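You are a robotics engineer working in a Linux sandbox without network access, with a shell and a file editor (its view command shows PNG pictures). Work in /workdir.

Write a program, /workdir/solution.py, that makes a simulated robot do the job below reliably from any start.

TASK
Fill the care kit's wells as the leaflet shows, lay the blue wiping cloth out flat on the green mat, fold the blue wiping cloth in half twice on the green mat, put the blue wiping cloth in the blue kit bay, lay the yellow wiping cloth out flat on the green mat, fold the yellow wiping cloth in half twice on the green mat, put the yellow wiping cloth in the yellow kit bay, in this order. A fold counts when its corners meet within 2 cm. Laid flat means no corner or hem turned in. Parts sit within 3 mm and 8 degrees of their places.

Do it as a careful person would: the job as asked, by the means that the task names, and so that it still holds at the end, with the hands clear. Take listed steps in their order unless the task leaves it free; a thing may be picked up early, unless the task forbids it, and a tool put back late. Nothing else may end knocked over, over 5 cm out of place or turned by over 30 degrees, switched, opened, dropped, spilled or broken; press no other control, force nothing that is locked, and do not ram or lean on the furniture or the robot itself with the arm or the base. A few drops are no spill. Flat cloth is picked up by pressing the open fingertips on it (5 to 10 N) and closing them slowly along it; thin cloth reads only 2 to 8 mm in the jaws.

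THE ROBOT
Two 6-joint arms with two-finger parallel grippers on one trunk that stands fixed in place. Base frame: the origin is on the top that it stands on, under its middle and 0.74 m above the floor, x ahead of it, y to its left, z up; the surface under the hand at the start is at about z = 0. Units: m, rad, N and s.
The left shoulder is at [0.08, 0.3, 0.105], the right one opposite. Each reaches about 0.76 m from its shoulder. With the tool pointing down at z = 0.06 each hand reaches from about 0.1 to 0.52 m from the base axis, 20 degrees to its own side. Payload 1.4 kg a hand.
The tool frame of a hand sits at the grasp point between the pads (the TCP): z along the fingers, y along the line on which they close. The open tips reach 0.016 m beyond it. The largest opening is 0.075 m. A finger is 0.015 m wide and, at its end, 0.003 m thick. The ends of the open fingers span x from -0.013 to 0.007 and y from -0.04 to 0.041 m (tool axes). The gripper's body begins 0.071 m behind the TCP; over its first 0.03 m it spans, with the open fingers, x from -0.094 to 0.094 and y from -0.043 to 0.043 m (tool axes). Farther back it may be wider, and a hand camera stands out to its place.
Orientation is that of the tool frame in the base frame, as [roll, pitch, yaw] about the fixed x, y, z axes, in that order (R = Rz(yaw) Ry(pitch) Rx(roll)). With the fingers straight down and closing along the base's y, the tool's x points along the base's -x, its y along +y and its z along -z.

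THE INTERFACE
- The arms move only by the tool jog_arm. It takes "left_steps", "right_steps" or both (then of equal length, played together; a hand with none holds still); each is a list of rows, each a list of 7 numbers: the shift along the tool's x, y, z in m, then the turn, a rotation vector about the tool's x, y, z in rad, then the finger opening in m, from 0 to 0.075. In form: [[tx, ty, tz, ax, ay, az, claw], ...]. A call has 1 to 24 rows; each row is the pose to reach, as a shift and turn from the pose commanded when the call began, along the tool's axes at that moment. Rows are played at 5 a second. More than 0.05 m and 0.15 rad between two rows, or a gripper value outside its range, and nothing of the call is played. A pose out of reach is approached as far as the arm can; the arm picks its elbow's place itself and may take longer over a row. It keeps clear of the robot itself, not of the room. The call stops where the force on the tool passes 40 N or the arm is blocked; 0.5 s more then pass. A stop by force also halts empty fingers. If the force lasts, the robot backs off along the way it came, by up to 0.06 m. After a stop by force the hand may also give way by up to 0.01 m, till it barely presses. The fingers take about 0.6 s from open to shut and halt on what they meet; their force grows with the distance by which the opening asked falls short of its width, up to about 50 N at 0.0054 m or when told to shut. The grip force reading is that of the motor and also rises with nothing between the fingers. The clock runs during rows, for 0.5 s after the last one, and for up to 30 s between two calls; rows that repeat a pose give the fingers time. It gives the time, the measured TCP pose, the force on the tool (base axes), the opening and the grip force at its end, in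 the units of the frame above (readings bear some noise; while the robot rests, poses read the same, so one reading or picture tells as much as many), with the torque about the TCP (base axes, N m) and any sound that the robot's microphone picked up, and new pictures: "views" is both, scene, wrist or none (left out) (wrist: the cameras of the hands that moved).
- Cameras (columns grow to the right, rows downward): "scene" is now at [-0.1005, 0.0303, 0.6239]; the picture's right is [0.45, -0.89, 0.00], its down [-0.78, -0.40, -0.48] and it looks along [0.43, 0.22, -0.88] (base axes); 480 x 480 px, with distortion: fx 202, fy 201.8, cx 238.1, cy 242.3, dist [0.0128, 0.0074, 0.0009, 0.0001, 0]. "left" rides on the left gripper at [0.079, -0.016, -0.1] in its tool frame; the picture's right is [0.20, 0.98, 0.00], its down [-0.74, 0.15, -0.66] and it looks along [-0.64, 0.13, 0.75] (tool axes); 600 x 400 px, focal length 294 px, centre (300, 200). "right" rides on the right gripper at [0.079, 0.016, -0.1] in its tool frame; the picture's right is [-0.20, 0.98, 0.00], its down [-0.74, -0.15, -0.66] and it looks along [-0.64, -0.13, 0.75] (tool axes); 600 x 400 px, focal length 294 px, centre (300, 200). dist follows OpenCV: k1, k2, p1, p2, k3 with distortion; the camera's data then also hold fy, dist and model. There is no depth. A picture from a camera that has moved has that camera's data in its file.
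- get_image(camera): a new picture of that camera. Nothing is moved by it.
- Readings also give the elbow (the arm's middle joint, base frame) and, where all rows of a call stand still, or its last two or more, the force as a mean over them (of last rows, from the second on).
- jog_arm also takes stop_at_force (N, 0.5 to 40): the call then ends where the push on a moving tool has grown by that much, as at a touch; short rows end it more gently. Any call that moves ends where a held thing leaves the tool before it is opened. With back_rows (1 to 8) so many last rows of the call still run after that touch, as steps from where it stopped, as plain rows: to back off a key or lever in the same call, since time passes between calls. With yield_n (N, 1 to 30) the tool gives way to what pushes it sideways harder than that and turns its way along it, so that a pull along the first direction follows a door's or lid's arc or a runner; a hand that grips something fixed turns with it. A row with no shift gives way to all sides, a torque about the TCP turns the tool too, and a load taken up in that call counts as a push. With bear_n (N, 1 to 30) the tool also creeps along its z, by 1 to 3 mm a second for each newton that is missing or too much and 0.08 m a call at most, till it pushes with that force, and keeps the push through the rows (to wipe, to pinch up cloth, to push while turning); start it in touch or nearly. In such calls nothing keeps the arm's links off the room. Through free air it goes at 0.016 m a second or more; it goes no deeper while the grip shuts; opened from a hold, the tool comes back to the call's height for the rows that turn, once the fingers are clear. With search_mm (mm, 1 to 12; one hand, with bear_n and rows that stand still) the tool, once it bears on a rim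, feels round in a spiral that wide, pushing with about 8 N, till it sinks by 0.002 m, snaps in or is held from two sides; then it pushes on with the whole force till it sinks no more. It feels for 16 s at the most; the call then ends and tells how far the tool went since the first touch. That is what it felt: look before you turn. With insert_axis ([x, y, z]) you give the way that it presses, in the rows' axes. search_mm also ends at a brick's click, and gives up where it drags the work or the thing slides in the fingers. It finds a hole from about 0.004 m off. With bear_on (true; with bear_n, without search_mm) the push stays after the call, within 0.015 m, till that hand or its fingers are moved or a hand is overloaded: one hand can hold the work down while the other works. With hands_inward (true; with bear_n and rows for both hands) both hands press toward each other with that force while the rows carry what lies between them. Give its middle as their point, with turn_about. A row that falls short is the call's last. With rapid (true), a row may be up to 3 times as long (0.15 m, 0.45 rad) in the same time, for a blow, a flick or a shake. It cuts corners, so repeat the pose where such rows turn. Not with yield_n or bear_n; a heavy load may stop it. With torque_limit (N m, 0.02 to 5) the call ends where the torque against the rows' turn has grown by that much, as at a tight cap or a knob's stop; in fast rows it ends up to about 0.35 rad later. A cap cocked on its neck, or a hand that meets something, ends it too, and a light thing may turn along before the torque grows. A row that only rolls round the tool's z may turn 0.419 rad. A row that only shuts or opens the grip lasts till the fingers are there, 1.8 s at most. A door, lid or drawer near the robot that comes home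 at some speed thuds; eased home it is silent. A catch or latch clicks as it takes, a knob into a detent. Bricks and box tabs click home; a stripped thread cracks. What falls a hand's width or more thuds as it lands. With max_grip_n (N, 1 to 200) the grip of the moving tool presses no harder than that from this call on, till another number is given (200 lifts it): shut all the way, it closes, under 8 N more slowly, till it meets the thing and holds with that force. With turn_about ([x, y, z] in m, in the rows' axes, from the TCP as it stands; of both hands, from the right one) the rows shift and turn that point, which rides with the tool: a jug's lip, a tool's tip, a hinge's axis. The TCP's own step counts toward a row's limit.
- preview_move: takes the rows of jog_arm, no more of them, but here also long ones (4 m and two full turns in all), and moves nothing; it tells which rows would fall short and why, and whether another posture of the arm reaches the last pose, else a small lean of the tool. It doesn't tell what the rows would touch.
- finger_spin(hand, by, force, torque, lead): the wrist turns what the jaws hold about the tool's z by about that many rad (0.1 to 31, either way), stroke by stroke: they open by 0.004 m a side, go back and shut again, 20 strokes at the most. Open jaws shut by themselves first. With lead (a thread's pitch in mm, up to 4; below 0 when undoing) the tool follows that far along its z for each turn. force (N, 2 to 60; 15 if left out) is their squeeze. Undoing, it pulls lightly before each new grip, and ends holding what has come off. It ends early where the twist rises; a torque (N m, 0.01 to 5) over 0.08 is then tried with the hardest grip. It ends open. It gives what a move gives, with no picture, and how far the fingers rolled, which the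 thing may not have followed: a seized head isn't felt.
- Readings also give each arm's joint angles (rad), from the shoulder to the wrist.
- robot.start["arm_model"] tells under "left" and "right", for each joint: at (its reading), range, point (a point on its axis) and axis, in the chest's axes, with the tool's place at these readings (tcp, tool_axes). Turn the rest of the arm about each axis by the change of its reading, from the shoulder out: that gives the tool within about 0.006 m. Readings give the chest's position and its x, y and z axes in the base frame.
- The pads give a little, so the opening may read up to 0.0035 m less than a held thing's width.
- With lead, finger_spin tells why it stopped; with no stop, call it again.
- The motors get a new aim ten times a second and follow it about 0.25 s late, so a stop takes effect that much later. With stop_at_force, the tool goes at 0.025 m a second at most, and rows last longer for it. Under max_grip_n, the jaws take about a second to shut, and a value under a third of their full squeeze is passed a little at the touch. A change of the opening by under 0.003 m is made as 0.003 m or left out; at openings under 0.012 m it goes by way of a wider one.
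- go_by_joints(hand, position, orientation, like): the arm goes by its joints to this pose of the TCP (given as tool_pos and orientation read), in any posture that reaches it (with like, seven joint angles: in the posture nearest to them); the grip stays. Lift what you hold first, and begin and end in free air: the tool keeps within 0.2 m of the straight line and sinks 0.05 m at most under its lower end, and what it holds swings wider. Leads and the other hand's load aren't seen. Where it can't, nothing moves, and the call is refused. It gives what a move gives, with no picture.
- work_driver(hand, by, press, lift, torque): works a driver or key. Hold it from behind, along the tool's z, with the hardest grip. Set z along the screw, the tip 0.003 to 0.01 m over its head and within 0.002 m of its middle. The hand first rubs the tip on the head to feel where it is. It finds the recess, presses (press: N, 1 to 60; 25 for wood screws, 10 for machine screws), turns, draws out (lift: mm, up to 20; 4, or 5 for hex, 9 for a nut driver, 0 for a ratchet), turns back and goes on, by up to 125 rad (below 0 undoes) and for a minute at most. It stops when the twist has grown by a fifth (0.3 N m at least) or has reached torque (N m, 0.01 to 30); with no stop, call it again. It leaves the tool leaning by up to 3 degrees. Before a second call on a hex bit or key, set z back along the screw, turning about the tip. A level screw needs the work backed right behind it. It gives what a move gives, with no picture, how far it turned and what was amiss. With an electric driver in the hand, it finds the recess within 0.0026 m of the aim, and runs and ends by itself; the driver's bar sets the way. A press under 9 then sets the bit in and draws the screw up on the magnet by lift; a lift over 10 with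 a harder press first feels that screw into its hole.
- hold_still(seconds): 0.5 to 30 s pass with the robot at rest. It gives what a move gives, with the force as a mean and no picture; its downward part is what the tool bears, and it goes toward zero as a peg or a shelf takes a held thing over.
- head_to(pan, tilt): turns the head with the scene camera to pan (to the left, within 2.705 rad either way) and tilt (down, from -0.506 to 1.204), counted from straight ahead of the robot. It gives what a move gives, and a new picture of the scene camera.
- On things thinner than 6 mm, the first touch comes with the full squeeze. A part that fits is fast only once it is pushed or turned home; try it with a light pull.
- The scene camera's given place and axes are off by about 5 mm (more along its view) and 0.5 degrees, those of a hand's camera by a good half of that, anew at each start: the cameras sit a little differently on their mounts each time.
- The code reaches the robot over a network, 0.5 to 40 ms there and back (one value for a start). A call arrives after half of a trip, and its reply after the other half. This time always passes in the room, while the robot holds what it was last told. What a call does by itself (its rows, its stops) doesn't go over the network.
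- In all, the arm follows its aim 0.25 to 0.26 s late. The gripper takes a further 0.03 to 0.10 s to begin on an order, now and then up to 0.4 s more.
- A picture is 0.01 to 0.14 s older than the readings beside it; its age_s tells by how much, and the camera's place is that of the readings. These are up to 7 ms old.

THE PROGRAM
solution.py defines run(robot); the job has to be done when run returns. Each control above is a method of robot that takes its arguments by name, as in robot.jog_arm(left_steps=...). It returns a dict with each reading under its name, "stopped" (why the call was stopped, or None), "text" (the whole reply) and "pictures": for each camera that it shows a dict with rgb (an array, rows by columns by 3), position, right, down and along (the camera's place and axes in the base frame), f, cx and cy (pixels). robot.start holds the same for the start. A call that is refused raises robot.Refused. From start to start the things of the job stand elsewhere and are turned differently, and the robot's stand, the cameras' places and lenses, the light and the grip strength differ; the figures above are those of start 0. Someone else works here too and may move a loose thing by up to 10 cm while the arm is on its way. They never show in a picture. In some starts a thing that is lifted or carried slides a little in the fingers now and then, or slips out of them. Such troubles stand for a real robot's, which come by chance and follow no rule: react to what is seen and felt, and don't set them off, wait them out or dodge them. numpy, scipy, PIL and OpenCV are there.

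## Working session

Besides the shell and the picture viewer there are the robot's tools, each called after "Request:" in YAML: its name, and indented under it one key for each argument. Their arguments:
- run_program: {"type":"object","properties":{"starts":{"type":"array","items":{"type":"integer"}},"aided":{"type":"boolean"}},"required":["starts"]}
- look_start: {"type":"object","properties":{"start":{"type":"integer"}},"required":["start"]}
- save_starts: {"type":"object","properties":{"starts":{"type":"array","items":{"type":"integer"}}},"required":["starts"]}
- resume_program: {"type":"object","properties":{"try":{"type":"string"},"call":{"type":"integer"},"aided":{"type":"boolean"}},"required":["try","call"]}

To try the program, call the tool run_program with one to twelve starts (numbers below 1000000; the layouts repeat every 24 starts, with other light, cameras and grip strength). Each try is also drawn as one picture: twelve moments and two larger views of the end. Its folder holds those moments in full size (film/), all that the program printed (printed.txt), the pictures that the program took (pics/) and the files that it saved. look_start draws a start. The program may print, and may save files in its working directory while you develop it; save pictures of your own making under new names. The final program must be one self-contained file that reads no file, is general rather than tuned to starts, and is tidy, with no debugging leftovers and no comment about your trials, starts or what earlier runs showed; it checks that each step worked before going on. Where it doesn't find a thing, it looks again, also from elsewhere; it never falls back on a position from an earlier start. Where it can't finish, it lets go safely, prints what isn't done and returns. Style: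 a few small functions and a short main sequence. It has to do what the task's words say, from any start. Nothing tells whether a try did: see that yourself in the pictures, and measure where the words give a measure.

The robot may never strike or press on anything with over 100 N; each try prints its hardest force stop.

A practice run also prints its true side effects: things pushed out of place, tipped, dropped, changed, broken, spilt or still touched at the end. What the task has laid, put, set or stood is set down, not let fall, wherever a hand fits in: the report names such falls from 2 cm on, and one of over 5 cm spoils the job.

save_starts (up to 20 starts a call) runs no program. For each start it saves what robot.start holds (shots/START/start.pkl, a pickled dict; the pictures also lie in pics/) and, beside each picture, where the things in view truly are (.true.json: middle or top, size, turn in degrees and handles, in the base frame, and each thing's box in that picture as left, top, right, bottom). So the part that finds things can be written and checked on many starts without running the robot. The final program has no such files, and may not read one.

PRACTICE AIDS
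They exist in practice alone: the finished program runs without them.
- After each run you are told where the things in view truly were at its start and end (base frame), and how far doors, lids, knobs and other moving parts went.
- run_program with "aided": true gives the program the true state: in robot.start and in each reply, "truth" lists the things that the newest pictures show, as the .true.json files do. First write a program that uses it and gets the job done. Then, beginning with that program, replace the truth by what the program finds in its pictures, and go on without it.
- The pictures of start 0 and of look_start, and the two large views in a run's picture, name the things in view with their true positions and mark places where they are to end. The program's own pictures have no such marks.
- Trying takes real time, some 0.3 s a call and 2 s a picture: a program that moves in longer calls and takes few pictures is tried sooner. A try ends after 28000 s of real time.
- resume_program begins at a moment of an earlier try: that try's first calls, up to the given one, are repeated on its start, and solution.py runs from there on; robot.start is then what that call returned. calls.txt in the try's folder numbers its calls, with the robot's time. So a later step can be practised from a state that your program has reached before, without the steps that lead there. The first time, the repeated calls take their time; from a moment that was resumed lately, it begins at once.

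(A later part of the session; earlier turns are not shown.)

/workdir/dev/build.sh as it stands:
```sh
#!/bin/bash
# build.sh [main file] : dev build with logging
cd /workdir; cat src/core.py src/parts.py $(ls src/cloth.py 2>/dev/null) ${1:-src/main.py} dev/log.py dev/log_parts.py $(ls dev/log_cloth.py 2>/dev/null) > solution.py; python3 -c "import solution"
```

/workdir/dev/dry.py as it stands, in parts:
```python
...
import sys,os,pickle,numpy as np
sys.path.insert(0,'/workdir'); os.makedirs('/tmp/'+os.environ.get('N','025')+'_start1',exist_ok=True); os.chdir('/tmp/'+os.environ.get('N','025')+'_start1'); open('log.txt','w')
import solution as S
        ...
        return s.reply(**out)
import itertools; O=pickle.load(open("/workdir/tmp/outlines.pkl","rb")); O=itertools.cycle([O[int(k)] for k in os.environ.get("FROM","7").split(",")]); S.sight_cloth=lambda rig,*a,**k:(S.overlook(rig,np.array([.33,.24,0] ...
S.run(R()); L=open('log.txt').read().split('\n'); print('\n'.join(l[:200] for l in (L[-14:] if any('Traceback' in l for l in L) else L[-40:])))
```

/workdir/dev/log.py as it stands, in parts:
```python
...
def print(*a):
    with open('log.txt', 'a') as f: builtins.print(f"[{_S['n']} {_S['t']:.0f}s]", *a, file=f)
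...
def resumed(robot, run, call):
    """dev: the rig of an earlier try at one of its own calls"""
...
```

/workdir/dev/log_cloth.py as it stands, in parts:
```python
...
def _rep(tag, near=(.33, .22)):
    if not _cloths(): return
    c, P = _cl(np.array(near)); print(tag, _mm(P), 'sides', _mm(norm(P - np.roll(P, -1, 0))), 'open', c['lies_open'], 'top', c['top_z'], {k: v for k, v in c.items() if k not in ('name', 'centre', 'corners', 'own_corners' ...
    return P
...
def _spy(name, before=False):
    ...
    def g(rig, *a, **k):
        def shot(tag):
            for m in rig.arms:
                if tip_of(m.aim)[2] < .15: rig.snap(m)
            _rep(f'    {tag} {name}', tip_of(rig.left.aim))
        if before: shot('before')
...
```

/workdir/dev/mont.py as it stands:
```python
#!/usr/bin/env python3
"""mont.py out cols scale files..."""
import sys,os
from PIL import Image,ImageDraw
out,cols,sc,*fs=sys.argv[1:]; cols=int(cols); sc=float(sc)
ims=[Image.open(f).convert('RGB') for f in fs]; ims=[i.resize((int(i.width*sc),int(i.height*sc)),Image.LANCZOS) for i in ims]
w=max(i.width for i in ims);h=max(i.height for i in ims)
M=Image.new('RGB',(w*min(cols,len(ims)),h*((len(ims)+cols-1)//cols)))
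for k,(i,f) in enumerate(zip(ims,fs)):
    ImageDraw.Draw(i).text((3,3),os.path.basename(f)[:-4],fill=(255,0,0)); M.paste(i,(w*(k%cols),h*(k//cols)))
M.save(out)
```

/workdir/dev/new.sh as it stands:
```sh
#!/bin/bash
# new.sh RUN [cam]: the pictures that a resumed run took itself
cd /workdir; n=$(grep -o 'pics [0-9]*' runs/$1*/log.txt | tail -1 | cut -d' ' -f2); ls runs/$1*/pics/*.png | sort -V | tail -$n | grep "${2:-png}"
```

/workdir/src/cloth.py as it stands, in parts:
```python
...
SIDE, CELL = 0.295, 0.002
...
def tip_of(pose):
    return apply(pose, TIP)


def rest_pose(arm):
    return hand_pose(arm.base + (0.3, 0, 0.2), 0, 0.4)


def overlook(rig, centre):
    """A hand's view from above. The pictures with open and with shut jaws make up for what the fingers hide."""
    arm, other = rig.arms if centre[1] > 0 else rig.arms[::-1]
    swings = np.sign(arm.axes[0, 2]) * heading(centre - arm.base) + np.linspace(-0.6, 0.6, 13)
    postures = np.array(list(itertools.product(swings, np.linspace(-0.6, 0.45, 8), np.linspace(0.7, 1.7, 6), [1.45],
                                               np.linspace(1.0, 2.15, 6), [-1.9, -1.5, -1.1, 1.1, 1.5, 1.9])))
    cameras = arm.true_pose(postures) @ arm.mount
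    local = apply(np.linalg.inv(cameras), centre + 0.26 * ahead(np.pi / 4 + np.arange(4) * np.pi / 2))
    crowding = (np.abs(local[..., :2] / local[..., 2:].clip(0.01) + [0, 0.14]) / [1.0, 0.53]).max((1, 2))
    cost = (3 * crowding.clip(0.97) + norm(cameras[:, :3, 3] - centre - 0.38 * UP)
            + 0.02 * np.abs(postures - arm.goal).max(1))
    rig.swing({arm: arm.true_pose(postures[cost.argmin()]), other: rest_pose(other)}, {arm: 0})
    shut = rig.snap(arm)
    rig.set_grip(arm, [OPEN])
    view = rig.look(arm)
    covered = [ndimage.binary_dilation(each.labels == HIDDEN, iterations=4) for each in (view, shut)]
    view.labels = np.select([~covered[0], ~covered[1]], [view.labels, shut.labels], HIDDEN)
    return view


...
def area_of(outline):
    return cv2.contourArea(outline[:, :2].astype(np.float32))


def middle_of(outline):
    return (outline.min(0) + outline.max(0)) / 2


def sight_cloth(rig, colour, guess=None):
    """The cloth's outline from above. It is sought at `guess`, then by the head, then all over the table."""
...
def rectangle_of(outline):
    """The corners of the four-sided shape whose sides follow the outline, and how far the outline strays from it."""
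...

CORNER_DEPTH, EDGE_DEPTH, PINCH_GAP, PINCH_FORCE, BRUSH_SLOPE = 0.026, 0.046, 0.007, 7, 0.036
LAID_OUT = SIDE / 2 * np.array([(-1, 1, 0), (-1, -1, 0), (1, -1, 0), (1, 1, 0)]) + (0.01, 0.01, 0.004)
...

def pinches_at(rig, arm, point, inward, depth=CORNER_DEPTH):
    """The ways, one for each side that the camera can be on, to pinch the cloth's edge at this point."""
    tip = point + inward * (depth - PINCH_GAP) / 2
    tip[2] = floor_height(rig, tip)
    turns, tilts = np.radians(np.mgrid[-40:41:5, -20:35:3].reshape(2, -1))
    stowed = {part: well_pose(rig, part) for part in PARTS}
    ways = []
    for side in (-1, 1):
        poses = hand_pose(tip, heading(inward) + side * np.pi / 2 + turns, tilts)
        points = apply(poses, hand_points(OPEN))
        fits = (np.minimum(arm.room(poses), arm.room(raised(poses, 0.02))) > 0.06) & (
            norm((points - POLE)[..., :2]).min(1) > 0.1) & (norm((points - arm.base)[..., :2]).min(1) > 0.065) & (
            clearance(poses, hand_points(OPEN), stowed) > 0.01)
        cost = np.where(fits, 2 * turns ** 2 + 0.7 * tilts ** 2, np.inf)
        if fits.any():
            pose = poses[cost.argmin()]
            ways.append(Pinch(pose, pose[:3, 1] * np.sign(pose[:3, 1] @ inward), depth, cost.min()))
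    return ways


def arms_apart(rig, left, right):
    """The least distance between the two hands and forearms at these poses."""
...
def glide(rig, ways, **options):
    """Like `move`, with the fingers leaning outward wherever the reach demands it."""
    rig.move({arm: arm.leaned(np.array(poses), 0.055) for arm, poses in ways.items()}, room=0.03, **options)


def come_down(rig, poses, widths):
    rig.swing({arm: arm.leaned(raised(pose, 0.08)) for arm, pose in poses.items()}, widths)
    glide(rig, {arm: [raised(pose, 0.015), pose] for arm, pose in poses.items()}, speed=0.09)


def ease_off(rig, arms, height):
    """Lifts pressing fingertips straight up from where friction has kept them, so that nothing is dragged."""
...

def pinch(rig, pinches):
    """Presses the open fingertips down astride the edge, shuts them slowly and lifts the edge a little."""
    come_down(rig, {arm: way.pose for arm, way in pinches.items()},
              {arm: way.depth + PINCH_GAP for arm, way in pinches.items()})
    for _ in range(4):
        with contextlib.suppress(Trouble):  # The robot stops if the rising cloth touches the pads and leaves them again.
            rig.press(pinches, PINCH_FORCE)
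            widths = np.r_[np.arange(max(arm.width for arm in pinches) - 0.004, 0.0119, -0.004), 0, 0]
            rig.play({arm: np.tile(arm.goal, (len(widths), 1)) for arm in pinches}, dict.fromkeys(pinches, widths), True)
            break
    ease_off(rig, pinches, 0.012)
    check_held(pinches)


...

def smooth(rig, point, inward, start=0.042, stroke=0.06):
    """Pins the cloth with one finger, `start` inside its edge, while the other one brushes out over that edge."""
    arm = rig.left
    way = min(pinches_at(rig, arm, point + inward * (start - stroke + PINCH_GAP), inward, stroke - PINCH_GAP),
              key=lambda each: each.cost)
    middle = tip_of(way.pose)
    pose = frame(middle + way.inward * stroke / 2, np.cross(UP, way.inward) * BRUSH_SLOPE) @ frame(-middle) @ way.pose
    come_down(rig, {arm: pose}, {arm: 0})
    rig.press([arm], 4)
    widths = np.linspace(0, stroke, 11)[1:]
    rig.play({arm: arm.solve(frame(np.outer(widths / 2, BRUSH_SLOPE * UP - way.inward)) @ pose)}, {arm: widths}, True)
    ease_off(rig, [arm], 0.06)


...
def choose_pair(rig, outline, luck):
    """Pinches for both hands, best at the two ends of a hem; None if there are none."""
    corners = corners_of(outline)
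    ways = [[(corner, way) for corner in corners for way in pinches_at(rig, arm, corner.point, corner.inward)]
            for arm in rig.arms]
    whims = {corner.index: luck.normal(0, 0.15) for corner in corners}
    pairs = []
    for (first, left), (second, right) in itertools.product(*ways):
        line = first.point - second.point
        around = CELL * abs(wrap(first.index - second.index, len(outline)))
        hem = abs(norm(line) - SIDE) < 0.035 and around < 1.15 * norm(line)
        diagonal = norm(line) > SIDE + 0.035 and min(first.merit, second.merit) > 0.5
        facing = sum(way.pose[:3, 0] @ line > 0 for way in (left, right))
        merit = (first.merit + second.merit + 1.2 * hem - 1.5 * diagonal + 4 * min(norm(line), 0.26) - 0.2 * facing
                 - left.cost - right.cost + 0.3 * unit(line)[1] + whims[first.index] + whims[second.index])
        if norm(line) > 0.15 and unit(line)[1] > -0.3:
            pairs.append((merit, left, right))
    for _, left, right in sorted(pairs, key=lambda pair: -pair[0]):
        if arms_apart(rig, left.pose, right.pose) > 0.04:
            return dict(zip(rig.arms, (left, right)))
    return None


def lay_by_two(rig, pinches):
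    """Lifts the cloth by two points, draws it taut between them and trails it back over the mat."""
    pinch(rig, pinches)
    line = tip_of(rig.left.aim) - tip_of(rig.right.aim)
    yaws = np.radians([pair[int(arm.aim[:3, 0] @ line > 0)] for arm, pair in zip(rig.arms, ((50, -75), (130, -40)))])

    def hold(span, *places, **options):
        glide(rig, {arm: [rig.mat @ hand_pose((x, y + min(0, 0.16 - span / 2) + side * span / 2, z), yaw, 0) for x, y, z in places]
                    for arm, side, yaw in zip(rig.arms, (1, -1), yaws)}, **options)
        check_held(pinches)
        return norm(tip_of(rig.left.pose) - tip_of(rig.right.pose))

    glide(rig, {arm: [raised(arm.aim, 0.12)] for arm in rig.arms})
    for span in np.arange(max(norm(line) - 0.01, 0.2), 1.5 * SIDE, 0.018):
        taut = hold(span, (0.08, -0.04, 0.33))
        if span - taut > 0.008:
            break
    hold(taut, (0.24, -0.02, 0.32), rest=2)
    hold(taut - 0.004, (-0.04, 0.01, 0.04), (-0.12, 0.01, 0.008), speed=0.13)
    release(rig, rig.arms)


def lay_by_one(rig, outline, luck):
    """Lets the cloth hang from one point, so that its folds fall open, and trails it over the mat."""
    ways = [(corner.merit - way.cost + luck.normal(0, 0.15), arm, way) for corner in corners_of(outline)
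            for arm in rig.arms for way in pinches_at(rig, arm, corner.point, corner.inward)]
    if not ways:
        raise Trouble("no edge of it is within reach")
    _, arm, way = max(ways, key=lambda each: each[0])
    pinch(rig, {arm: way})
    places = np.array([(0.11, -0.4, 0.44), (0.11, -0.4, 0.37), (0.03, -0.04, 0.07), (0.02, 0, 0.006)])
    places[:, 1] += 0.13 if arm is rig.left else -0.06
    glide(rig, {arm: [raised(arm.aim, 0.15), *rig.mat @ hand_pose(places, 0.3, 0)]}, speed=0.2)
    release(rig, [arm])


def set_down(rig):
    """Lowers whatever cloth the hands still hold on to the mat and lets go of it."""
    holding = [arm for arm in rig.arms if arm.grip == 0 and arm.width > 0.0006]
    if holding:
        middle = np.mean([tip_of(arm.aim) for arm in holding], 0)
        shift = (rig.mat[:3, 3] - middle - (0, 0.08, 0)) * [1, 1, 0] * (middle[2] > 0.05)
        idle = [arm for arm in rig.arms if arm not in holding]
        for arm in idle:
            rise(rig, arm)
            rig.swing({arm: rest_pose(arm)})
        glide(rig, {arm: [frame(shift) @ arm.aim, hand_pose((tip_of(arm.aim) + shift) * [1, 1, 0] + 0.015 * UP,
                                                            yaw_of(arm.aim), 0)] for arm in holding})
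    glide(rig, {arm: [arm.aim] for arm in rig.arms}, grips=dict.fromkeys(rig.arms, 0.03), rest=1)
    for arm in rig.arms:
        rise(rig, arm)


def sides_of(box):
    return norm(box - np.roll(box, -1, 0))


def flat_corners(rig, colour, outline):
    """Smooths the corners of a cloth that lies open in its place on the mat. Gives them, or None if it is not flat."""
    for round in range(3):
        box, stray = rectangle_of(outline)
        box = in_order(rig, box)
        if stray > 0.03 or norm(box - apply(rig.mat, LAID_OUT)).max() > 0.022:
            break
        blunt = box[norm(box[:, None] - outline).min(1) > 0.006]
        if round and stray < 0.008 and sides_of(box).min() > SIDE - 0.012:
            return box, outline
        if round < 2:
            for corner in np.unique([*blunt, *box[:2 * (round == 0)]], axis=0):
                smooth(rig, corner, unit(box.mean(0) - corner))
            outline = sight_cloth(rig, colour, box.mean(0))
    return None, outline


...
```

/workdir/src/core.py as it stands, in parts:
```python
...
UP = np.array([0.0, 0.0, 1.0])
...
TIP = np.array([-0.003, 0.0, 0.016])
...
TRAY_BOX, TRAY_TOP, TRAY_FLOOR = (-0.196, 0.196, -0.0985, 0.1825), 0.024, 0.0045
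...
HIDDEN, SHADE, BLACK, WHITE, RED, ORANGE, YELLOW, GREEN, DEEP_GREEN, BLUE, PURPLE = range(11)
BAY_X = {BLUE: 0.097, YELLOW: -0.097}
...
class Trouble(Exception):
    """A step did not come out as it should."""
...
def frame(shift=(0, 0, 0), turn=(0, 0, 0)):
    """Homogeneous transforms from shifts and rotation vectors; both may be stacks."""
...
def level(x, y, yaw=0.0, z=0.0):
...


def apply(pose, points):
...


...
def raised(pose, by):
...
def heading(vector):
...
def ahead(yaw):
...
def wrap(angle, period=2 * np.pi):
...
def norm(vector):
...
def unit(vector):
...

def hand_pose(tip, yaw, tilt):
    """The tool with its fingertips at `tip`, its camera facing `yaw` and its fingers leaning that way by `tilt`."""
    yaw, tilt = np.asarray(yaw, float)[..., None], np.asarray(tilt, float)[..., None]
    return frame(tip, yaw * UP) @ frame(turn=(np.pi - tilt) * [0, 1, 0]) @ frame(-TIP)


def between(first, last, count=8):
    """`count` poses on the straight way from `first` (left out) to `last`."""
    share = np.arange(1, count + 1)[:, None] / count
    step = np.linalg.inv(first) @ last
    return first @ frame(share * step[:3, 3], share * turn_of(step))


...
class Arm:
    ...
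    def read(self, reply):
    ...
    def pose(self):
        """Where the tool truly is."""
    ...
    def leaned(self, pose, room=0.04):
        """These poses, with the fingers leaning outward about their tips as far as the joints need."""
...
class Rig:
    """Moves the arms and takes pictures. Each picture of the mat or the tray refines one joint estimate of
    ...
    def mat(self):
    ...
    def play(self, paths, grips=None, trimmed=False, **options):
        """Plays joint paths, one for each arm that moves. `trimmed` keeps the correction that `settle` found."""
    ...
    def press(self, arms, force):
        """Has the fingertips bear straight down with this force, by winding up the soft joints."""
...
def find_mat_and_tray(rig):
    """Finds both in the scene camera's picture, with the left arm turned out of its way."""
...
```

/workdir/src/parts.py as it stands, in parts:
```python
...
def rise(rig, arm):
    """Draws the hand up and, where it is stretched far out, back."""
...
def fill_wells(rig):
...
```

```bash
cd /workdir
cut -c1-230 runs/020_start1/log.txt runs/021_start1/log.txt | grep -v REPLY; ls runs/021_start1 runs/021_start1/film; python3 dev/mont.py tmp/a.png 3 0.8 runs/020_start1/top_*.png runs/021_start1/top_*.png runs/018_start1/top_026*.png
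```

```text
[293 425s] (0.036, 0.006, 7, 0) 0.0058 0.0022 [[477, 321, 91], [433, 335, 85], [436, 89, 3], [456, 96, 12]] sides [47, 259, 23, 239] open 0.43 top 0.105 
[294 426s]   release at [[387, 353, 12]] aim [[385, 353, 8]] [0.0022]
[297 430s]    back [[474, 374, 13], [433, 378, 3], [436, 89, 3], [456, 96, 12]] sides [42, 289, 23, 279] open 0.53 top 0.022 
[300 432s] (0.036, 0.006, 7, 1) the robot cut a move short
[300 432s]   release at [[397, 124, 54]] aim [[397, 124, 54]] [0.0364]
[303 435s] Traceback (most recent call last):
  File "solution.py", line 1248, in run
    try: _run(_Tap(robot))
         ~~~~^^^^^^^^^^^^^
  File "solution.py", line 1191, in run
    release(rig, {L: np.array((0, s, 0.))}); rig.snap(); _rep('   back')
    ~~~~~~~^^^^^^^^^^^^^^^^^^^^^^^^^^^^^^^^
  File "solution.py", line 1314, in release
    print('  release at', [_mm(tip_of(m.pose)) for m in outward], 'aim', [_mm(tip_of(m.aim)) for m in outward], [m.width for m in outward]); return _release(rig, outward, *a, **k)
                                                                                                                                                    ~~~~~~~~^^^^^^^^^^^^^^^^^^^^^^^
  File "solution.py", line 1040, in release
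    glide(rig, {arm: frame(0.03 * way + np.outer((0, 0.03, 0.1), UP)) @ arm.aim for arm, way in outward.items()}, speed=0.1)
    ~~~~~^^^^^^^^^^^^^^^^^^^^^^^^^^^^^^^^^^^^^^^^^^^^^^^^^^^^^^^^^^^^^^^^^^^^^^^^^^^^^^^^^^^^^^^^^^^^^^^^^^^^^^^^^^^^^^^^^^^
  File "solution.py", line 1014, in glide
    rig.move({arm: arm.leaned(np.array(poses), 0.055) for arm, poses in ways.items()}, room=0.03, **options)
    ~~~~~~~~^^^^^^^^^^^^^^^^^^^^^^^^^^^^^^^^^^^^^^^^^^^^^^^^^^^^^^^^^^^^^^^^^^^^^^^^^^^^^^^^^^^^^^^^^^^^^^^^
  File "solution.py", line 461, in move
    self.follow({arm: np.vstack([arm.goal, arm.solve(way if room is None else arm.leaned(way, room))])
    ~~~~~~~~~~~^^^^^^^^^^^^^^^^^^^^^^^^^^^^^^^^^^^^^^^^^^^^^^^^^^^^^^^^^^^^^^^^^^^^^^^^^^^^^^^^^^^^^^^
                 for arm, way in poses.items()}, **options)
                 ^^^^^^^^^^^^^^^^^^^^^^^^^^^^^^^^^^^^^^^^^^
  File "solution.py", line 455, in follow
    self.play({arm: np.transpose([np.interp(ticks, clock, angles) for angles in path.T])
    ~~~~~~~~~^^^^^^^^^^^^^^^^^^^^^^^^^^^^^^^^^^^^^^^^^^^^^^^^^^^^^^^^^^^^^^^^^^^^^^^^^^^
               for arm, path in paths.items()}, grips, **options)
               ^^^^^^^^^^^^^^^^^^^^^^^^^^^^^^^^^^^^^^^^^^^^^^^^^^
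  File "solution.py", line 1218, in g
    out = f(*a, **k)
  File "solution.py", line 444, in play
    raise Trouble(stopped)
<run_path>.Trouble: the robot cut a move short

[303 435s] END real 116 cpu 1 pics 5
[290 415s] pressing [[477, 354, 2], [437, 374, 3], [439, 89, 3], [459, 81, 12]] sides [45, 285, 23, 274] open 0.55 top 0.018 
[293 416s] pressed [[482, 355, 3], [437, 374, 3], [439, 89, 3], [459, 81, 12]] sides [49, 285, 23, 275] open 0.55 top 0.017 
[299 423s] pressing [[482, 355, 3], [437, 374, 3], [439, 89, 3], [462, 79, 11]] sides [49, 285, 26, 277] open 0.55 top 0.017 
[302 424s] pressed [[482, 355, 3], [437, 374, 3], [439, 89, 3], [460, 81, 12]] sides [49, 285, 24, 275] open 0.55 top 0.017 
[306 427s] SIGHT v 11 area 0.54 stray 12.4 [[306, 85], [471, 70], [473, 367], [319, 385]] [166, 297, 156, 300]
[306 427s]   truth [[482, 355, 3], [437, 374, 3], [439, 89, 3], [460, 81, 12]] sides [49, 285, 24, 275] open 0.55 top 0.017 
[306 427s] PINCH [('left', [396, 366], 'yaw', -1, 'tilt', 1, 0.0)]
[311 442s]   widths [0.0022]
[313 442s] pinched [[469, 377, 25], [429, 369, 20], [437, 89, 3], [460, 96, 12]] sides [41, 281, 26, 281] open 0.51 top 0.034 
[313 442s] [[394, 355, 14], [359, -300, 198]]
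[316 446s] before release [[470, 90, 33], [432, 102, 20], [438, 88, 3], [460, 96, 12]] sides [42, 23, 25, 24] open 0.26 top 0.068 
[316 446s]   release at [[390, 100, 15]] aim [[389, 100, 8]] [0.0022]
[323 453s] SIGHT v 18 area 0.28 stray 16.8 [[311, 221], [307, 78], [471, 67], [475, 230]] [142, 164, 163, 165]
[323 453s]   truth [[472, 79, 21], [430, 89, 15], [438, 88, 3], [462, 94, 11]] sides [44, 14, 26, 21] open 0.28 top 0.046 
[323 453s] PINCH [('left', [393, 215], 'yaw', -2, 'tilt', 1, 0.0)]
[328 463s]   widths [0.0032]
[330 463s] pinched [[481, 98, 14], [437, 104, 13], [438, 88, 3], [464, 98, 11]] sides [44, 19, 29, 17] open 0.25 top 0.039 
[330 463s] [[389, 204, 14], [359, -300, 198]]
[335 474s] before release [[490, 484, 18], [455, 493, 17], [466, 492, 5], [475, 497, 12]] sides [36, 16, 12, 21] open 0.26 top 0.044 
[335 474s]   release at [[406, 608, 20]] aim [[402, 608, 12]] [0.0032]
[342 484s] end [[490, 487, 19], [455, 499, 17], [465, 492, 5], [475, 497, 12]] sides [37, 17, 13, 19] open 0.26 top 0.043 
[342 484s] END real 210 cpu 2 pics 26
runs/021_start1:
calls.txt
dev.pkl
film
film.png
log.txt
pics
printed.txt
solution.py
top_0306.png
top_0323.png

runs/021_start1/film:
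00_408s.png
01_408s.png
02_415s.png
03_416s.png
04_416s.png
05_423s.png
06_424s.png
07_442s.png
08_446s.png
09_463s.png
10_474s.png
11_484s.pngTraceback (most recent call last):
  File "/workdir/dev/mont.py", line 6, in <module>
    ims=[Image.open(f).convert('RGB') for f in fs]; ims=[i.resize((int(i.width*sc),int(i.height*sc)),Image.LANCZOS) for i in ims]
         ~~~~~~~~~~^^^
    fp = builtins.open(filename, "rb")
FileNotFoundError: [Errno 2] No such file or directory: 'runs/020_start1/top_*.png'
```

View /workdir/tmp/a.png

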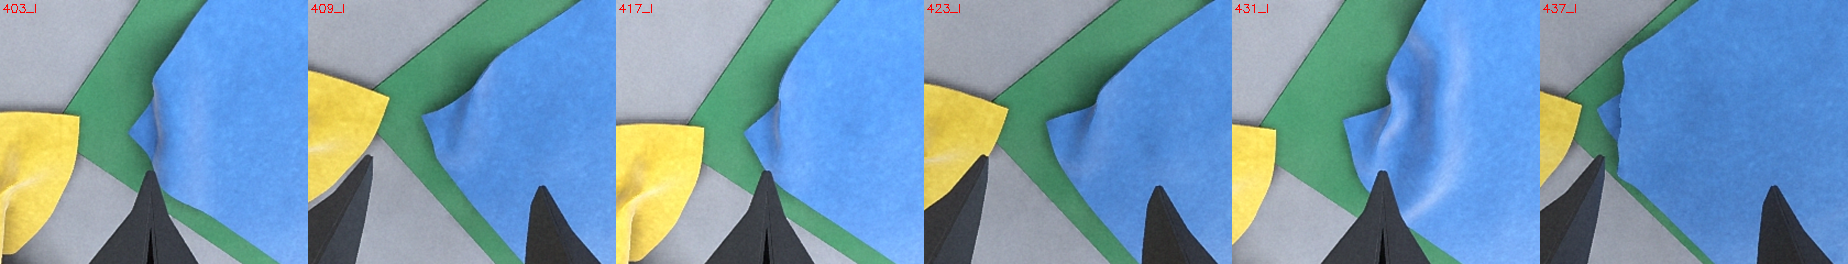

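```bash
cd /workdir && python3 dev/mont.py tmp/a.png 3 0.8 runs/021_start1/top_*.png runs/021_start1/film/09*.png $(dev/new.sh 021 left | tail -9 | head -3)
```

```text
(no output)
```

View /workdir/tmp/a.png

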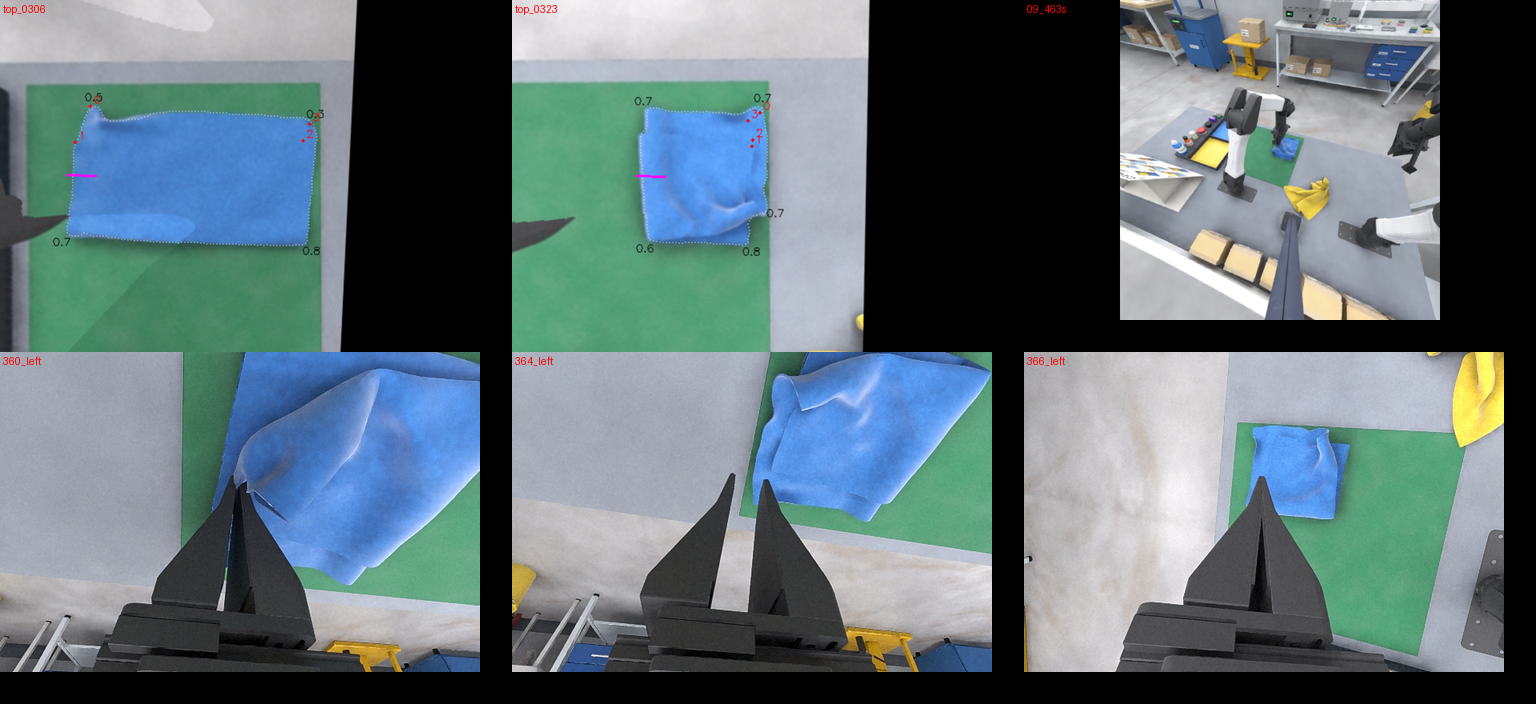

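```bash
cd /workdir && cp src/cloth.py tmp/cloth_039.py && python3 - <<'E'
import re
p='src/core.py'; s=open(p).read()
old=s[s.index('def hand_pose'):s.index('def between')]
s=s.replace(old,'''def hand_pose(tip, yaw, tilt=0.0, cant=0.0):
    """The tool with its fingertips at `tip` and its camera facing `yaw`. The fingers point that way by `tilt`,
    and to the right of it by `cant`."""
    yaw, tilt, cant = (np.asarray(angle, float)[..., None] for angle in (yaw, tilt, cant))
    return frame(tip, yaw * UP) @ frame(turn=cant * [-1, 0, 0]) @ frame(turn=(np.pi - tilt) * [0, 1, 0]) @ frame(-TIP)


''')
open(p,'w').write(s)

p='src/cloth.py'; s=open(p).read()
def sub(a,b,new):
    global s
    i=s.index(a); j=s.index(b,i+1) if b else len(s); s=s[:i]+new+s[j:]
sub('def rest_pose','def overlook','''def rest_pose(arm):
    swing = 0.55 * np.sign(arm.base[1])
    return hand_pose(arm.base + 0.3 * ahead(swing) + 0.2 * UP, swing, 0.4)


''')
sub('CORNER_DEPTH, EDGE','def pinches_at','''CORNER_DEPTH, EDGE_DEPTH, PINCH_GAP, PINCH_FORCE, BRUSH_SLOPE, CANT = 0.026, 0.046, 0.007, 7, 0.036, 0.7
# A cloth is laid out a little askew on the mat, which brings its far right corner nearer to the right arm.
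LAID_OUT = level(0.002, -0.003, -0.1)
SQUARE = SIDE / 2 * np.array([(-1, 1, 0), (-1, -1, 0), (1, -1, 0), (1, 1, 0)])
POLE = np.array([-0.03, 0, 0])
Pinch = namedtuple("Pinch", "pose point inward depth cost")


''')
s=s.replace('Pinch(pose, pose[:3, 1]','Pinch(pose, point, pose[:3, 1]')
sub('def pinch(rig','def smooth','''def holds_cloth(arm):
    return arm.grip == 0 and arm.width > 0.0006


def check_held(arms):
    for arm in arms:
        if not holds_cloth(arm):
            raise Trouble(f"the {arm.side} hand holds no cloth")


def nip(rig, pinches):
    """Presses the open fingertips down astride the edge, shuts them slowly and lifts them a little."""
    come_down(rig, {arm: way.pose for arm, way in pinches.items()},
              {arm: way.depth + PINCH_GAP for arm, way in pinches.items()})
    for _ in range(4):
        with contextlib.suppress(Trouble):  # The robot stops if the rising cloth touches the pads and leaves them again.
            rig.press(pinches, PINCH_FORCE)
            widths = np.r_[np.arange(max(arm.width for arm in pinches) - 0.004, 0.0119, -0.004), 0, 0]
            rig.play({arm: np.tile(arm.goal, (len(widths), 1)) for arm in pinches}, dict.fromkeys(pinches, widths), True)
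            break
    for _ in range(2):
        with contextlib.suppress(Trouble):
            ease_off(rig, pinches, 0.012)
            break


def pinch(rig, pinches):
    """Takes the cloth's edge. A hand that comes up empty tries again, turned aside and a little deeper."""
    nip(rig, pinches)
    for arm, way in pinches.items():
        for turn, deeper in ((-0.55, 0.004), (0.55, 0.006)):
            if not holds_cloth(arm):
                inward = ahead(heading(way.inward) + turn)
                ways = pinches_at(rig, arm, way.point + 0.012 * (way.inward - inward), inward, way.depth + deeper)
                glide(rig, {arm: [raised(arm.aim, 0.04)]})
                nip(rig, {arm: max(ways or [way], key=lambda each: each.pose[:, 0] @ way.pose[:, 0])})
    check_held(pinches)


def release(rig, arms):
    """Opens the jaws and draws them off the cloth along the fingers."""
    glide(rig, {arm: [arm.aim] for arm in arms}, grips=dict.fromkeys(arms, 0.014), rest=1)
    glide(rig, {arm: [arm.aim @ frame(-0.014 * UP)] for arm in arms}, speed=0.06)
    glide(rig, {arm: [arm.aim @ frame(-0.03 * UP), raised(arm.aim @ frame(-0.04 * UP), 0.04)] for arm in arms},
          grips=dict.fromkeys(arms, 0.04), speed=0.1)


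''')
s=s.replace('''if arms_apart(rig, left.pose, right.pose) > 0.04:''','''hovers = (arm.leaned(raised(way.pose, 0.12)) for arm, way in zip(rig.arms, (left, right)))
        if min(arms_apart(rig, left.pose, right.pose), arms_apart(rig, *hovers)) > 0.06:''')
s=s.replace('unit(line)[1] > -0.3','unit(line)[1] > -0.3 + 0.6 * (line[0] > 0)')
sub('    def hold(span','def lay_by_one','''    def hold(span, *places, **options):
        places, cants = np.hsplit(np.array(places), [3])
        glide(rig, {arm: rig.mat @ LAID_OUT @ hand_pose(places + (0, min(0, 0.15 - span / 2) + side * span / 2, 0),
                                                        yaw, 0, np.sign(yaw) * cants[:, 0])
                    for arm, side, yaw in zip(rig.arms, (1, -1), yaws)}, **options)
        check_held(pinches)
        return norm(tip_of(rig.left.pose) - tip_of(rig.right.pose))

    glide(rig, {arm: [raised(arm.aim, 0.12)] for arm in rig.arms})
    for span in np.arange(max(norm(line) - 0.01, 0.2), 1.5 * SIDE, 0.012):
        taut = hold(span, (0.08, -0.03, 0.33, 0))
        if span - taut > 0.006:
            break
    hold(taut, (0.24, 0, 0.32, 0), rest=2)
    hold(taut - 0.003, (-0.05, 0, 0.04, 0.7 * CANT), (-0.131, 0, 0.01, CANT), speed=0.13)
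    release(rig, rig.arms)


''')
s=s.replace('((50, -75), (130, -40))','((48, -70), (135, -35))')
sub('def set_down','def sides_of','''def set_down(rig):
    """Lowers whatever cloth the hands still hold on to the mat and lets go of it."""
    holding = list(filter(holds_cloth, rig.arms))
    if holding:
        middle = np.mean([tip_of(arm.aim) for arm in holding], 0)
        shift = (rig.mat[:3, 3] - middle - (0, 0.08, 0)) * [1, 1, 0] * (middle[2] > 0.12)
        for arm in set(rig.arms) - set(holding):
            rise(rig, arm)
            rig.swing({arm: rest_pose(arm)})
        glide(rig, {arm: [frame(shift) @ arm.aim, hand_pose((tip_of(arm.aim) + shift) * [1, 1, 0] + 0.015 * UP,
                                                            yaw_of(arm.aim))] for arm in holding})
        release(rig, holding)
    for arm in rig.arms:
        rise(rig, arm)


''')
sub('def flat_corners',None,'''def box_of(rig, outline):
    """The corners of the outline's rectangle, as near left, near right, far right, far left."""
    box = rectangle_of(outline)[0]
    return box[np.argsort((heading(box - box.mean(0)) - heading(rig.mat[:, 1])) % (2 * np.pi))]


def smooth_out(rig, colour, outline):
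    """Smooths the blunt corners of a cloth that lies open in its place. Gives its outline and whether it is flat."""
    for rounds in range(3):
        box, stray = box_of(rig, outline), rectangle_of(outline)[1]
        if stray > 0.03 or norm(box - apply(rig.mat @ LAID_OUT, SQUARE)).max() > 0.025:
            break
        if stray < 0.01 and sides_of(box).min() > SIDE - 0.012:
            return outline, True
        blunt = box[norm(box[:, None] - outline).min(1) > 0.009]
        if rounds == 2 or not len(blunt):
            break
        for corner in blunt:
            smooth(rig, corner, unit(box.mean(0) - corner))
        outline = sight_cloth(rig, colour, box.mean(0))
    return outline, False


def spread(rig, colour, luck, guess=None):
    """Lays the cloth out again and again until it lies flat on the mat; gives its outline."""
    last = 0
    for _ in range(14):
        outline, flat = smooth_out(rig, colour, sight_cloth(rig, colour, guess))
        if flat:
            return outline
        pair = area_of(outline) > min(last + 0.05 * SIDE ** 2, 0.6 * SIDE ** 2) and choose_pair(rig, outline, luck)
        try:
            lay_by_two(rig, pair) if pair else lay_by_one(rig, outline, luck)
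            guess, last = rig.mat[:3, 3], area_of(outline) if pair else 0
        except Trouble as trouble:
            print(trouble)
            set_down(rig)
            guess = middle_of(outline)
    raise Trouble("it would not lie flat")


def yaw_of(pose):
    return heading(pose[:, 1]) - np.pi / 2


def arch(first, last, profile, yaw, turn, cant):
    """Hand poses between two points, from a profile of shares of the way and heights. The hand turns on the way."""
    shares, heights = np.transpose(profile)
    return hand_pose(first + np.outer(shares, last - first) + np.outer(heights, UP), yaw + turn * shares, 0, cant * shares)


def mirrored(point, first, last):
    """Where the point goes in a fold that brings `first` on to `last`."""
    across = unit(last - first)
    return point + across * ((first + last - 2 * point) @ across)


def corner_tip(outline, corner, inward):
    depths = (outline - corner) @ inward
    return outline[depths < depths.min() + 0.003].mean(0) - inward * (depths.min() + 0.003) / 2


def fold_across(rig, outline, taken=(3, 2)):
    """Brings the far corners on to the near ones, a hand on each."""
    box = box_of(rig, outline)
    inward = unit(box.mean(0) - box)
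    pinches = {arm: min(pinches_at(rig, arm, corner_tip(outline, box[index], inward[index]), inward[index]),
                        key=lambda way: way.pose[1, 0]) for index, arm in zip(taken, rig.arms)}
    pinch(rig, pinches)
    way = 1 if taken[0] else -1

    def carry(inset, *profile, **options):
        ends, yaws = box + np.sqrt(2) * inset * inward, {arm: yaw_of(each.pose) for arm, each in pinches.items()}
        glide(rig, {arm: arch(ends[index], ends[3 - index], profile, yaws[arm],
                              wrap(heading(inward[3 - index]) + way * np.pi / 2 - 0.2 * (index == 0) - yaws[arm]), way * CANT)
                    for arm, index in zip(rig.arms, taken)}, **options)
        check_held(rig.arms)

    carry(0.008, (0.05, 0.025), (0.3, 0.08), (0.5, 0.09), speed=0.1, rest=1)
    inset = (SIDE - norm(tip_of(rig.left.pose) - tip_of(rig.right.pose))) / 2 + 0.002
    print('inset', inset)
    carry(inset, (0.6, 0.065), (0.85, 0.022), (1, 0.008), speed=0.06, rest=4)
    release(rig, rig.arms)


def fold_along(rig, outline, share=0.5, height=0.06):
    """Brings the left edge on to the right one, held at its middle."""
    arm, box = rig.left, box_of(rig, outline)
    first, last = box[[0, 1]] + share * (box[[3, 2]] - box[[0, 1]])
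    way = min(pinches_at(rig, arm, first, unit(last - first), EDGE_DEPTH), key=lambda each: each.pose[0, 0])
    pinch(rig, {arm: way})
    held = first + EDGE_DEPTH * way.inward
    profile = (0.05, 0.025), (0.3, height), (0.6, height), (0.85, 0.028), (1, 0.012)
    glide(rig, {arm: arch(held, mirrored(held, first, last), profile, yaw_of(way.pose), 0, -CANT)}, speed=0.08, rest=3)
    release(rig, [arm])


def put_in_bay(rig, colour, outline):
    """Lifts the folded cloth by the middle of its last fold and trails it into its bay."""
    box = box_of(rig, outline)
    arm, spine, hems = rig.left, box[[0, 3]].mean(0), box[[1, 2]].mean(0)
    pinch(rig, {arm: min(pinches_at(rig, arm, spine, unit(hems - spine)), key=lambda each: each.pose[0, 0])})
    bay = rig.tray @ level(BAY_X[colour], 0, 0, TRAY_FLOOR)
    lift = [frame(share * (hems - spine) + height * UP) @ arm.aim for share, height in ((0.2, 0.07), (0.55, 0.14))]
    glide(rig, {arm: [*lift, bay @ hand_pose((0, -0.075, 0.17), 0)]}, speed=0.1, rest=3)
    glide(rig, {arm: bay @ hand_pose([(0, -0.072, 0.135), (0, -0.01, 0.095), (0, 0.04, 0.04), (0, 0.052, 0.008)], 0)}, speed=0.07)
    release(rig, [arm])
''')
open(p,'w').write(s)
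E
cat > dev/m_f1.py <<'E'


def run(robot):
    k = int(os.getcwd().split('start')[-1]); rig = Rig(robot) if not os.environ.get('DRY') else resumed(robot, '010_start1', 163)
    if not os.environ.get('DRY'): find_mat_and_tray(rig); fill_wells(rig)
    rise(rig, rig.left); luck = np.random.default_rng(k)
    for colour in (BLUE, YELLOW):
        print('CLOTH', colour)
        try:
            o = spread(rig, colour, luck) if not os.environ.get('DRY') else sight_cloth(rig, colour); far = k % 3 != 0
            print('FOLD1', far); fold_across(rig, o, (3, 2) if far else (0, 1))
            o = sight_cloth(rig, colour, apply(rig.mat, (-.07 if far else .07, 0, 0)))
            share = .5 + (.12 if far else -.12) * (k % 2); print('FOLD2', share); fold_along(rig, o, share)
            o = sight_cloth(rig, colour, apply(rig.mat, (-.07 if far else .07, -.07, 0)))
            print('BAY'); put_in_bay(rig, colour, o)
            c = apply(rig.tray, (BAY_X[colour], 0, 0)); overlook(rig, c); _rep('END', c[:2])
        except Trouble as t:
            print('TROUBLE', t); set_down(rig); break
E
python3 - <<'E'
p='/workdir/dev/dry.py'; s=open(p).read()
s=s.replace('import itertools; O=','''os.environ['DRY']='1'
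def rect(x0,x1,y0,y1):
    c=np.array([(x0,y0,.004),(x1,y0,.004),(x1,y1,.004),(x0,y1,.004)])*[.1475,.1475,1]
    return S.apply(S.level(.335,.25)@S.LAID_OUT,np.vstack([np.linspace(a,b,int(S.norm(a-b)/.002),endpoint=False) for a,b in zip(c,np.roll(c,-1,0))]))
RECT=dict(f=rect(-1,1,-1,1),n=rect(-1,0,-1,1),q=rect(-1,0,-1,0),N=rect(0,1,-1,1),Q=rect(0,1,-1,0))
import itertools; O=''').replace('[O[int(k)] for','[RECT[k] if k in RECT else O[int(k)] for').replace("+'_start1'","+'_start'+os.environ.get('K','1')")
open(p,'w').write(s)
E
dev/build.sh dev/m_f1.py && FROM=f,n,q python3 dev/dry.py 018_start1 | head -30;  K=3 FROM=f,N,Q python3 dev/dry.py 018_start1 | head -14; cat dev/log_parts.py
```

```text
[164 1s] CLOTH 9
[168 6s] FOLD1 True
[168 6s] PINCH [('left', [491, 373], 'yaw', -231, 'tilt', 2, 0.0), ('right', [463, 93], 'yaw', 39, 'tilt', 22, 0.1)]
[173 16s]   widths [0.003, 0.003]
[174 18s] inset 0.009974948689723094
[175 22s]   release at [[214, 398, 12], [187, 124, 12]] aim [[214, 398, 12], [186, 124, 12]] [0.003, 0.003]
[182 31s] FOLD2 0.62
[182 31s] PINCH [('left', [294, 380], 'yaw', -6, 'tilt', 1, 0.0)]
[187 41s]   widths [0.003]
[188 45s]   release at [[271, 152, 16]] aim [[271, 152, 16]] [0.003]
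[195 52s] BAY
[195 52s] PINCH [('left', [263, 245], 'yaw', -6, 'tilt', 1, 0.0)]
[200 60s]   widths [0.003]
[203 71s]   release at [[403, 607, 12]] aim [[403, 607, 12]] [0.003]
[210 80s] END [[169, 377, 17], [457, 368, 3], [448, 75, 3], [163, 94, 6]] sides [288, 293, 286, 283] open 0.99 top 0.017 
[210 80s] CLOTH 6
[214 84s] FOLD1 True
[214 84s] PINCH [('left', [491, 373], 'yaw', -231, 'tilt', 2, 0.0), ('right', [463, 93], 'yaw', 39, 'tilt', 22, 0.1)]
[219 93s]   widths [0.003, 0.003]
[220 96s] inset 0.009974948689723094
[221 100s]   release at [[214, 398, 12], [187, 124, 12]] aim [[214, 398, 12], [186, 124, 12]] [0.003, 0.003]
[228 109s] FOLD2 0.62
[228 109s] PINCH [('left', [294, 380], 'yaw', -6, 'tilt', 1, 0.0)]
[233 118s]   widths [0.003]
[234 123s]   release at [[271, 152, 16]] aim [[271, 152, 16]] [0.003]
[241 130s] BAY
[241 130s] PINCH [('left', [263, 245], 'yaw', -6, 'tilt', 1, 0.0)]
[246 138s]   widths [0.003]
[249 148s]   release at [[209, 607, 12]] aim [[209, 607, 12]] [0.003]
[257 158s] END [[169, 377, 17], [457, 368, 3], [448, 75, 3], [163, 94, 6]] sides [288, 293, 286, 283] open 0.99 top 0.017 
[164 1s] CLOTH 9
[168 6s] FOLD1 False
[168 6s] PINCH [('left', [211, 401], 'yaw', 39, 'tilt', 1, 0.0), ('right', [183, 121], 'yaw', -231, 'tilt', 1, 0.0)]
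[173 17s]   widths [0.003, 0.003]
[174 19s] inset 0.009994833428569714
[175 23s]   release at [[488, 370, 12], [460, 96, 12]] aim [[488, 370, 12], [460, 96, 12]] [0.003, 0.003]
[182 31s] FOLD2 0.38
[182 31s] PINCH [('left', [406, 369], 'yaw', -6, 'tilt', 1, 0.0)]
[187 40s]   widths [0.003]
[188 45s]   release at [[383, 140, 16]] aim [[383, 140, 16]] [0.003]
[195 52s] BAY
[195 52s] PINCH [('left', [409, 230], 'yaw', -6, 'tilt', 1, 0.0)]
[200 60s]   widths [0.003]
[203 70s]   release at [[403, 607, 12]] aim [[403, 607, 12]] [0.003]
def _cmp(part, pose):
    t = _true(part.name); P = _W() @ pose
    if not t: return ''
    return f"vs truth {((apply(P, UP * part.bands[-1][1] / 2) - t[0]['centre']) * 1000).round(1)} tilt {np.degrees(np.arccos(min(1,P[2, 2]))):.1f}/{t[0].get('tilt')}" + ('' if part.round else f" yaw {np.degrees(heading(P[:, 0])):.0f}/{t[0]['yaw']}")
_after(None, 'survey', lambda o, rig, wanted: print('survey missing', [p.name for p in wanted if p not in o]))
_after(None, 'plan_carry', lambda o, rig, part, place, goal, others: print('PLAN', part.name, place[:2, 3], o and [(np.degrees(heading(-p[:, 0])).round(), np.degrees(np.arccos(-p[2, 2])).round()) for p in o].__repr__().replace('np.float64','')))
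_after(None, 'take_part', lambda o, rig, part, *a: print(' took', rig.left.width, _cmp(part, rig.left.pose @ o)))
_after(None, 'spot_held', lambda o, view, arm, part, hold: (_S.update(hold=o, part=part), print(' held v', view.meta['k'], 'slid', _show(o @ np.linalg.inv(hold)), seek_edges(view, part, tool_in(view, arm) @ o, 1)[1].mean().round(2), 'shot', _show(np.linalg.inv(arm.pose @ o) @ tool_in(view, arm) @ o), _cmp(part, tool_in(view, arm) @ o))))
def _foot(o, rig, **k):
    if _S.get('part'):
        T = rig.left.pose @ _S['hold']; print('    foot', ((T - well_pose(rig, _S['part']))[:3, 3] * 1000).round(1), np.degrees(T[:2, 2]).round(1), _S['reply']['left_ft_force'], rig.left.width)
        if rig.left.grip > 0: _S['part'] = None
_after(Rig, 'jog', _foot)
```

```bash
cd /workdir && sed -i "s/_rep(f'    {tag} {name}', tip_of(rig.left.aim))/_rep(f'    {tag} {name}', (.33, .27))/" dev/log_cloth.py && sed -i "s/^    rise(rig, rig.left); luck/    _spy('release', True); _spy('nip')\n    rise(rig, rig.left); luck/" dev/m_f1.py && echo "_after(None, 'nip', lambda o, rig, p: print('  nip', [(a.side, a.width) for a in p]))" >> dev/log_cloth.py && dev/build.sh dev/m_f1.py && FROM=f,n,q python3 dev/dry.py 018_start1 | tail -3
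```

```text
[281 158s] END [[169, 377, 17], [457, 368, 3], [448, 75, 3], [163, 94, 6]] sides [288, 293, 286, 283] open 0.99 top 0.017 
[281 158s] END real 4 cpu 4 pics 40
```

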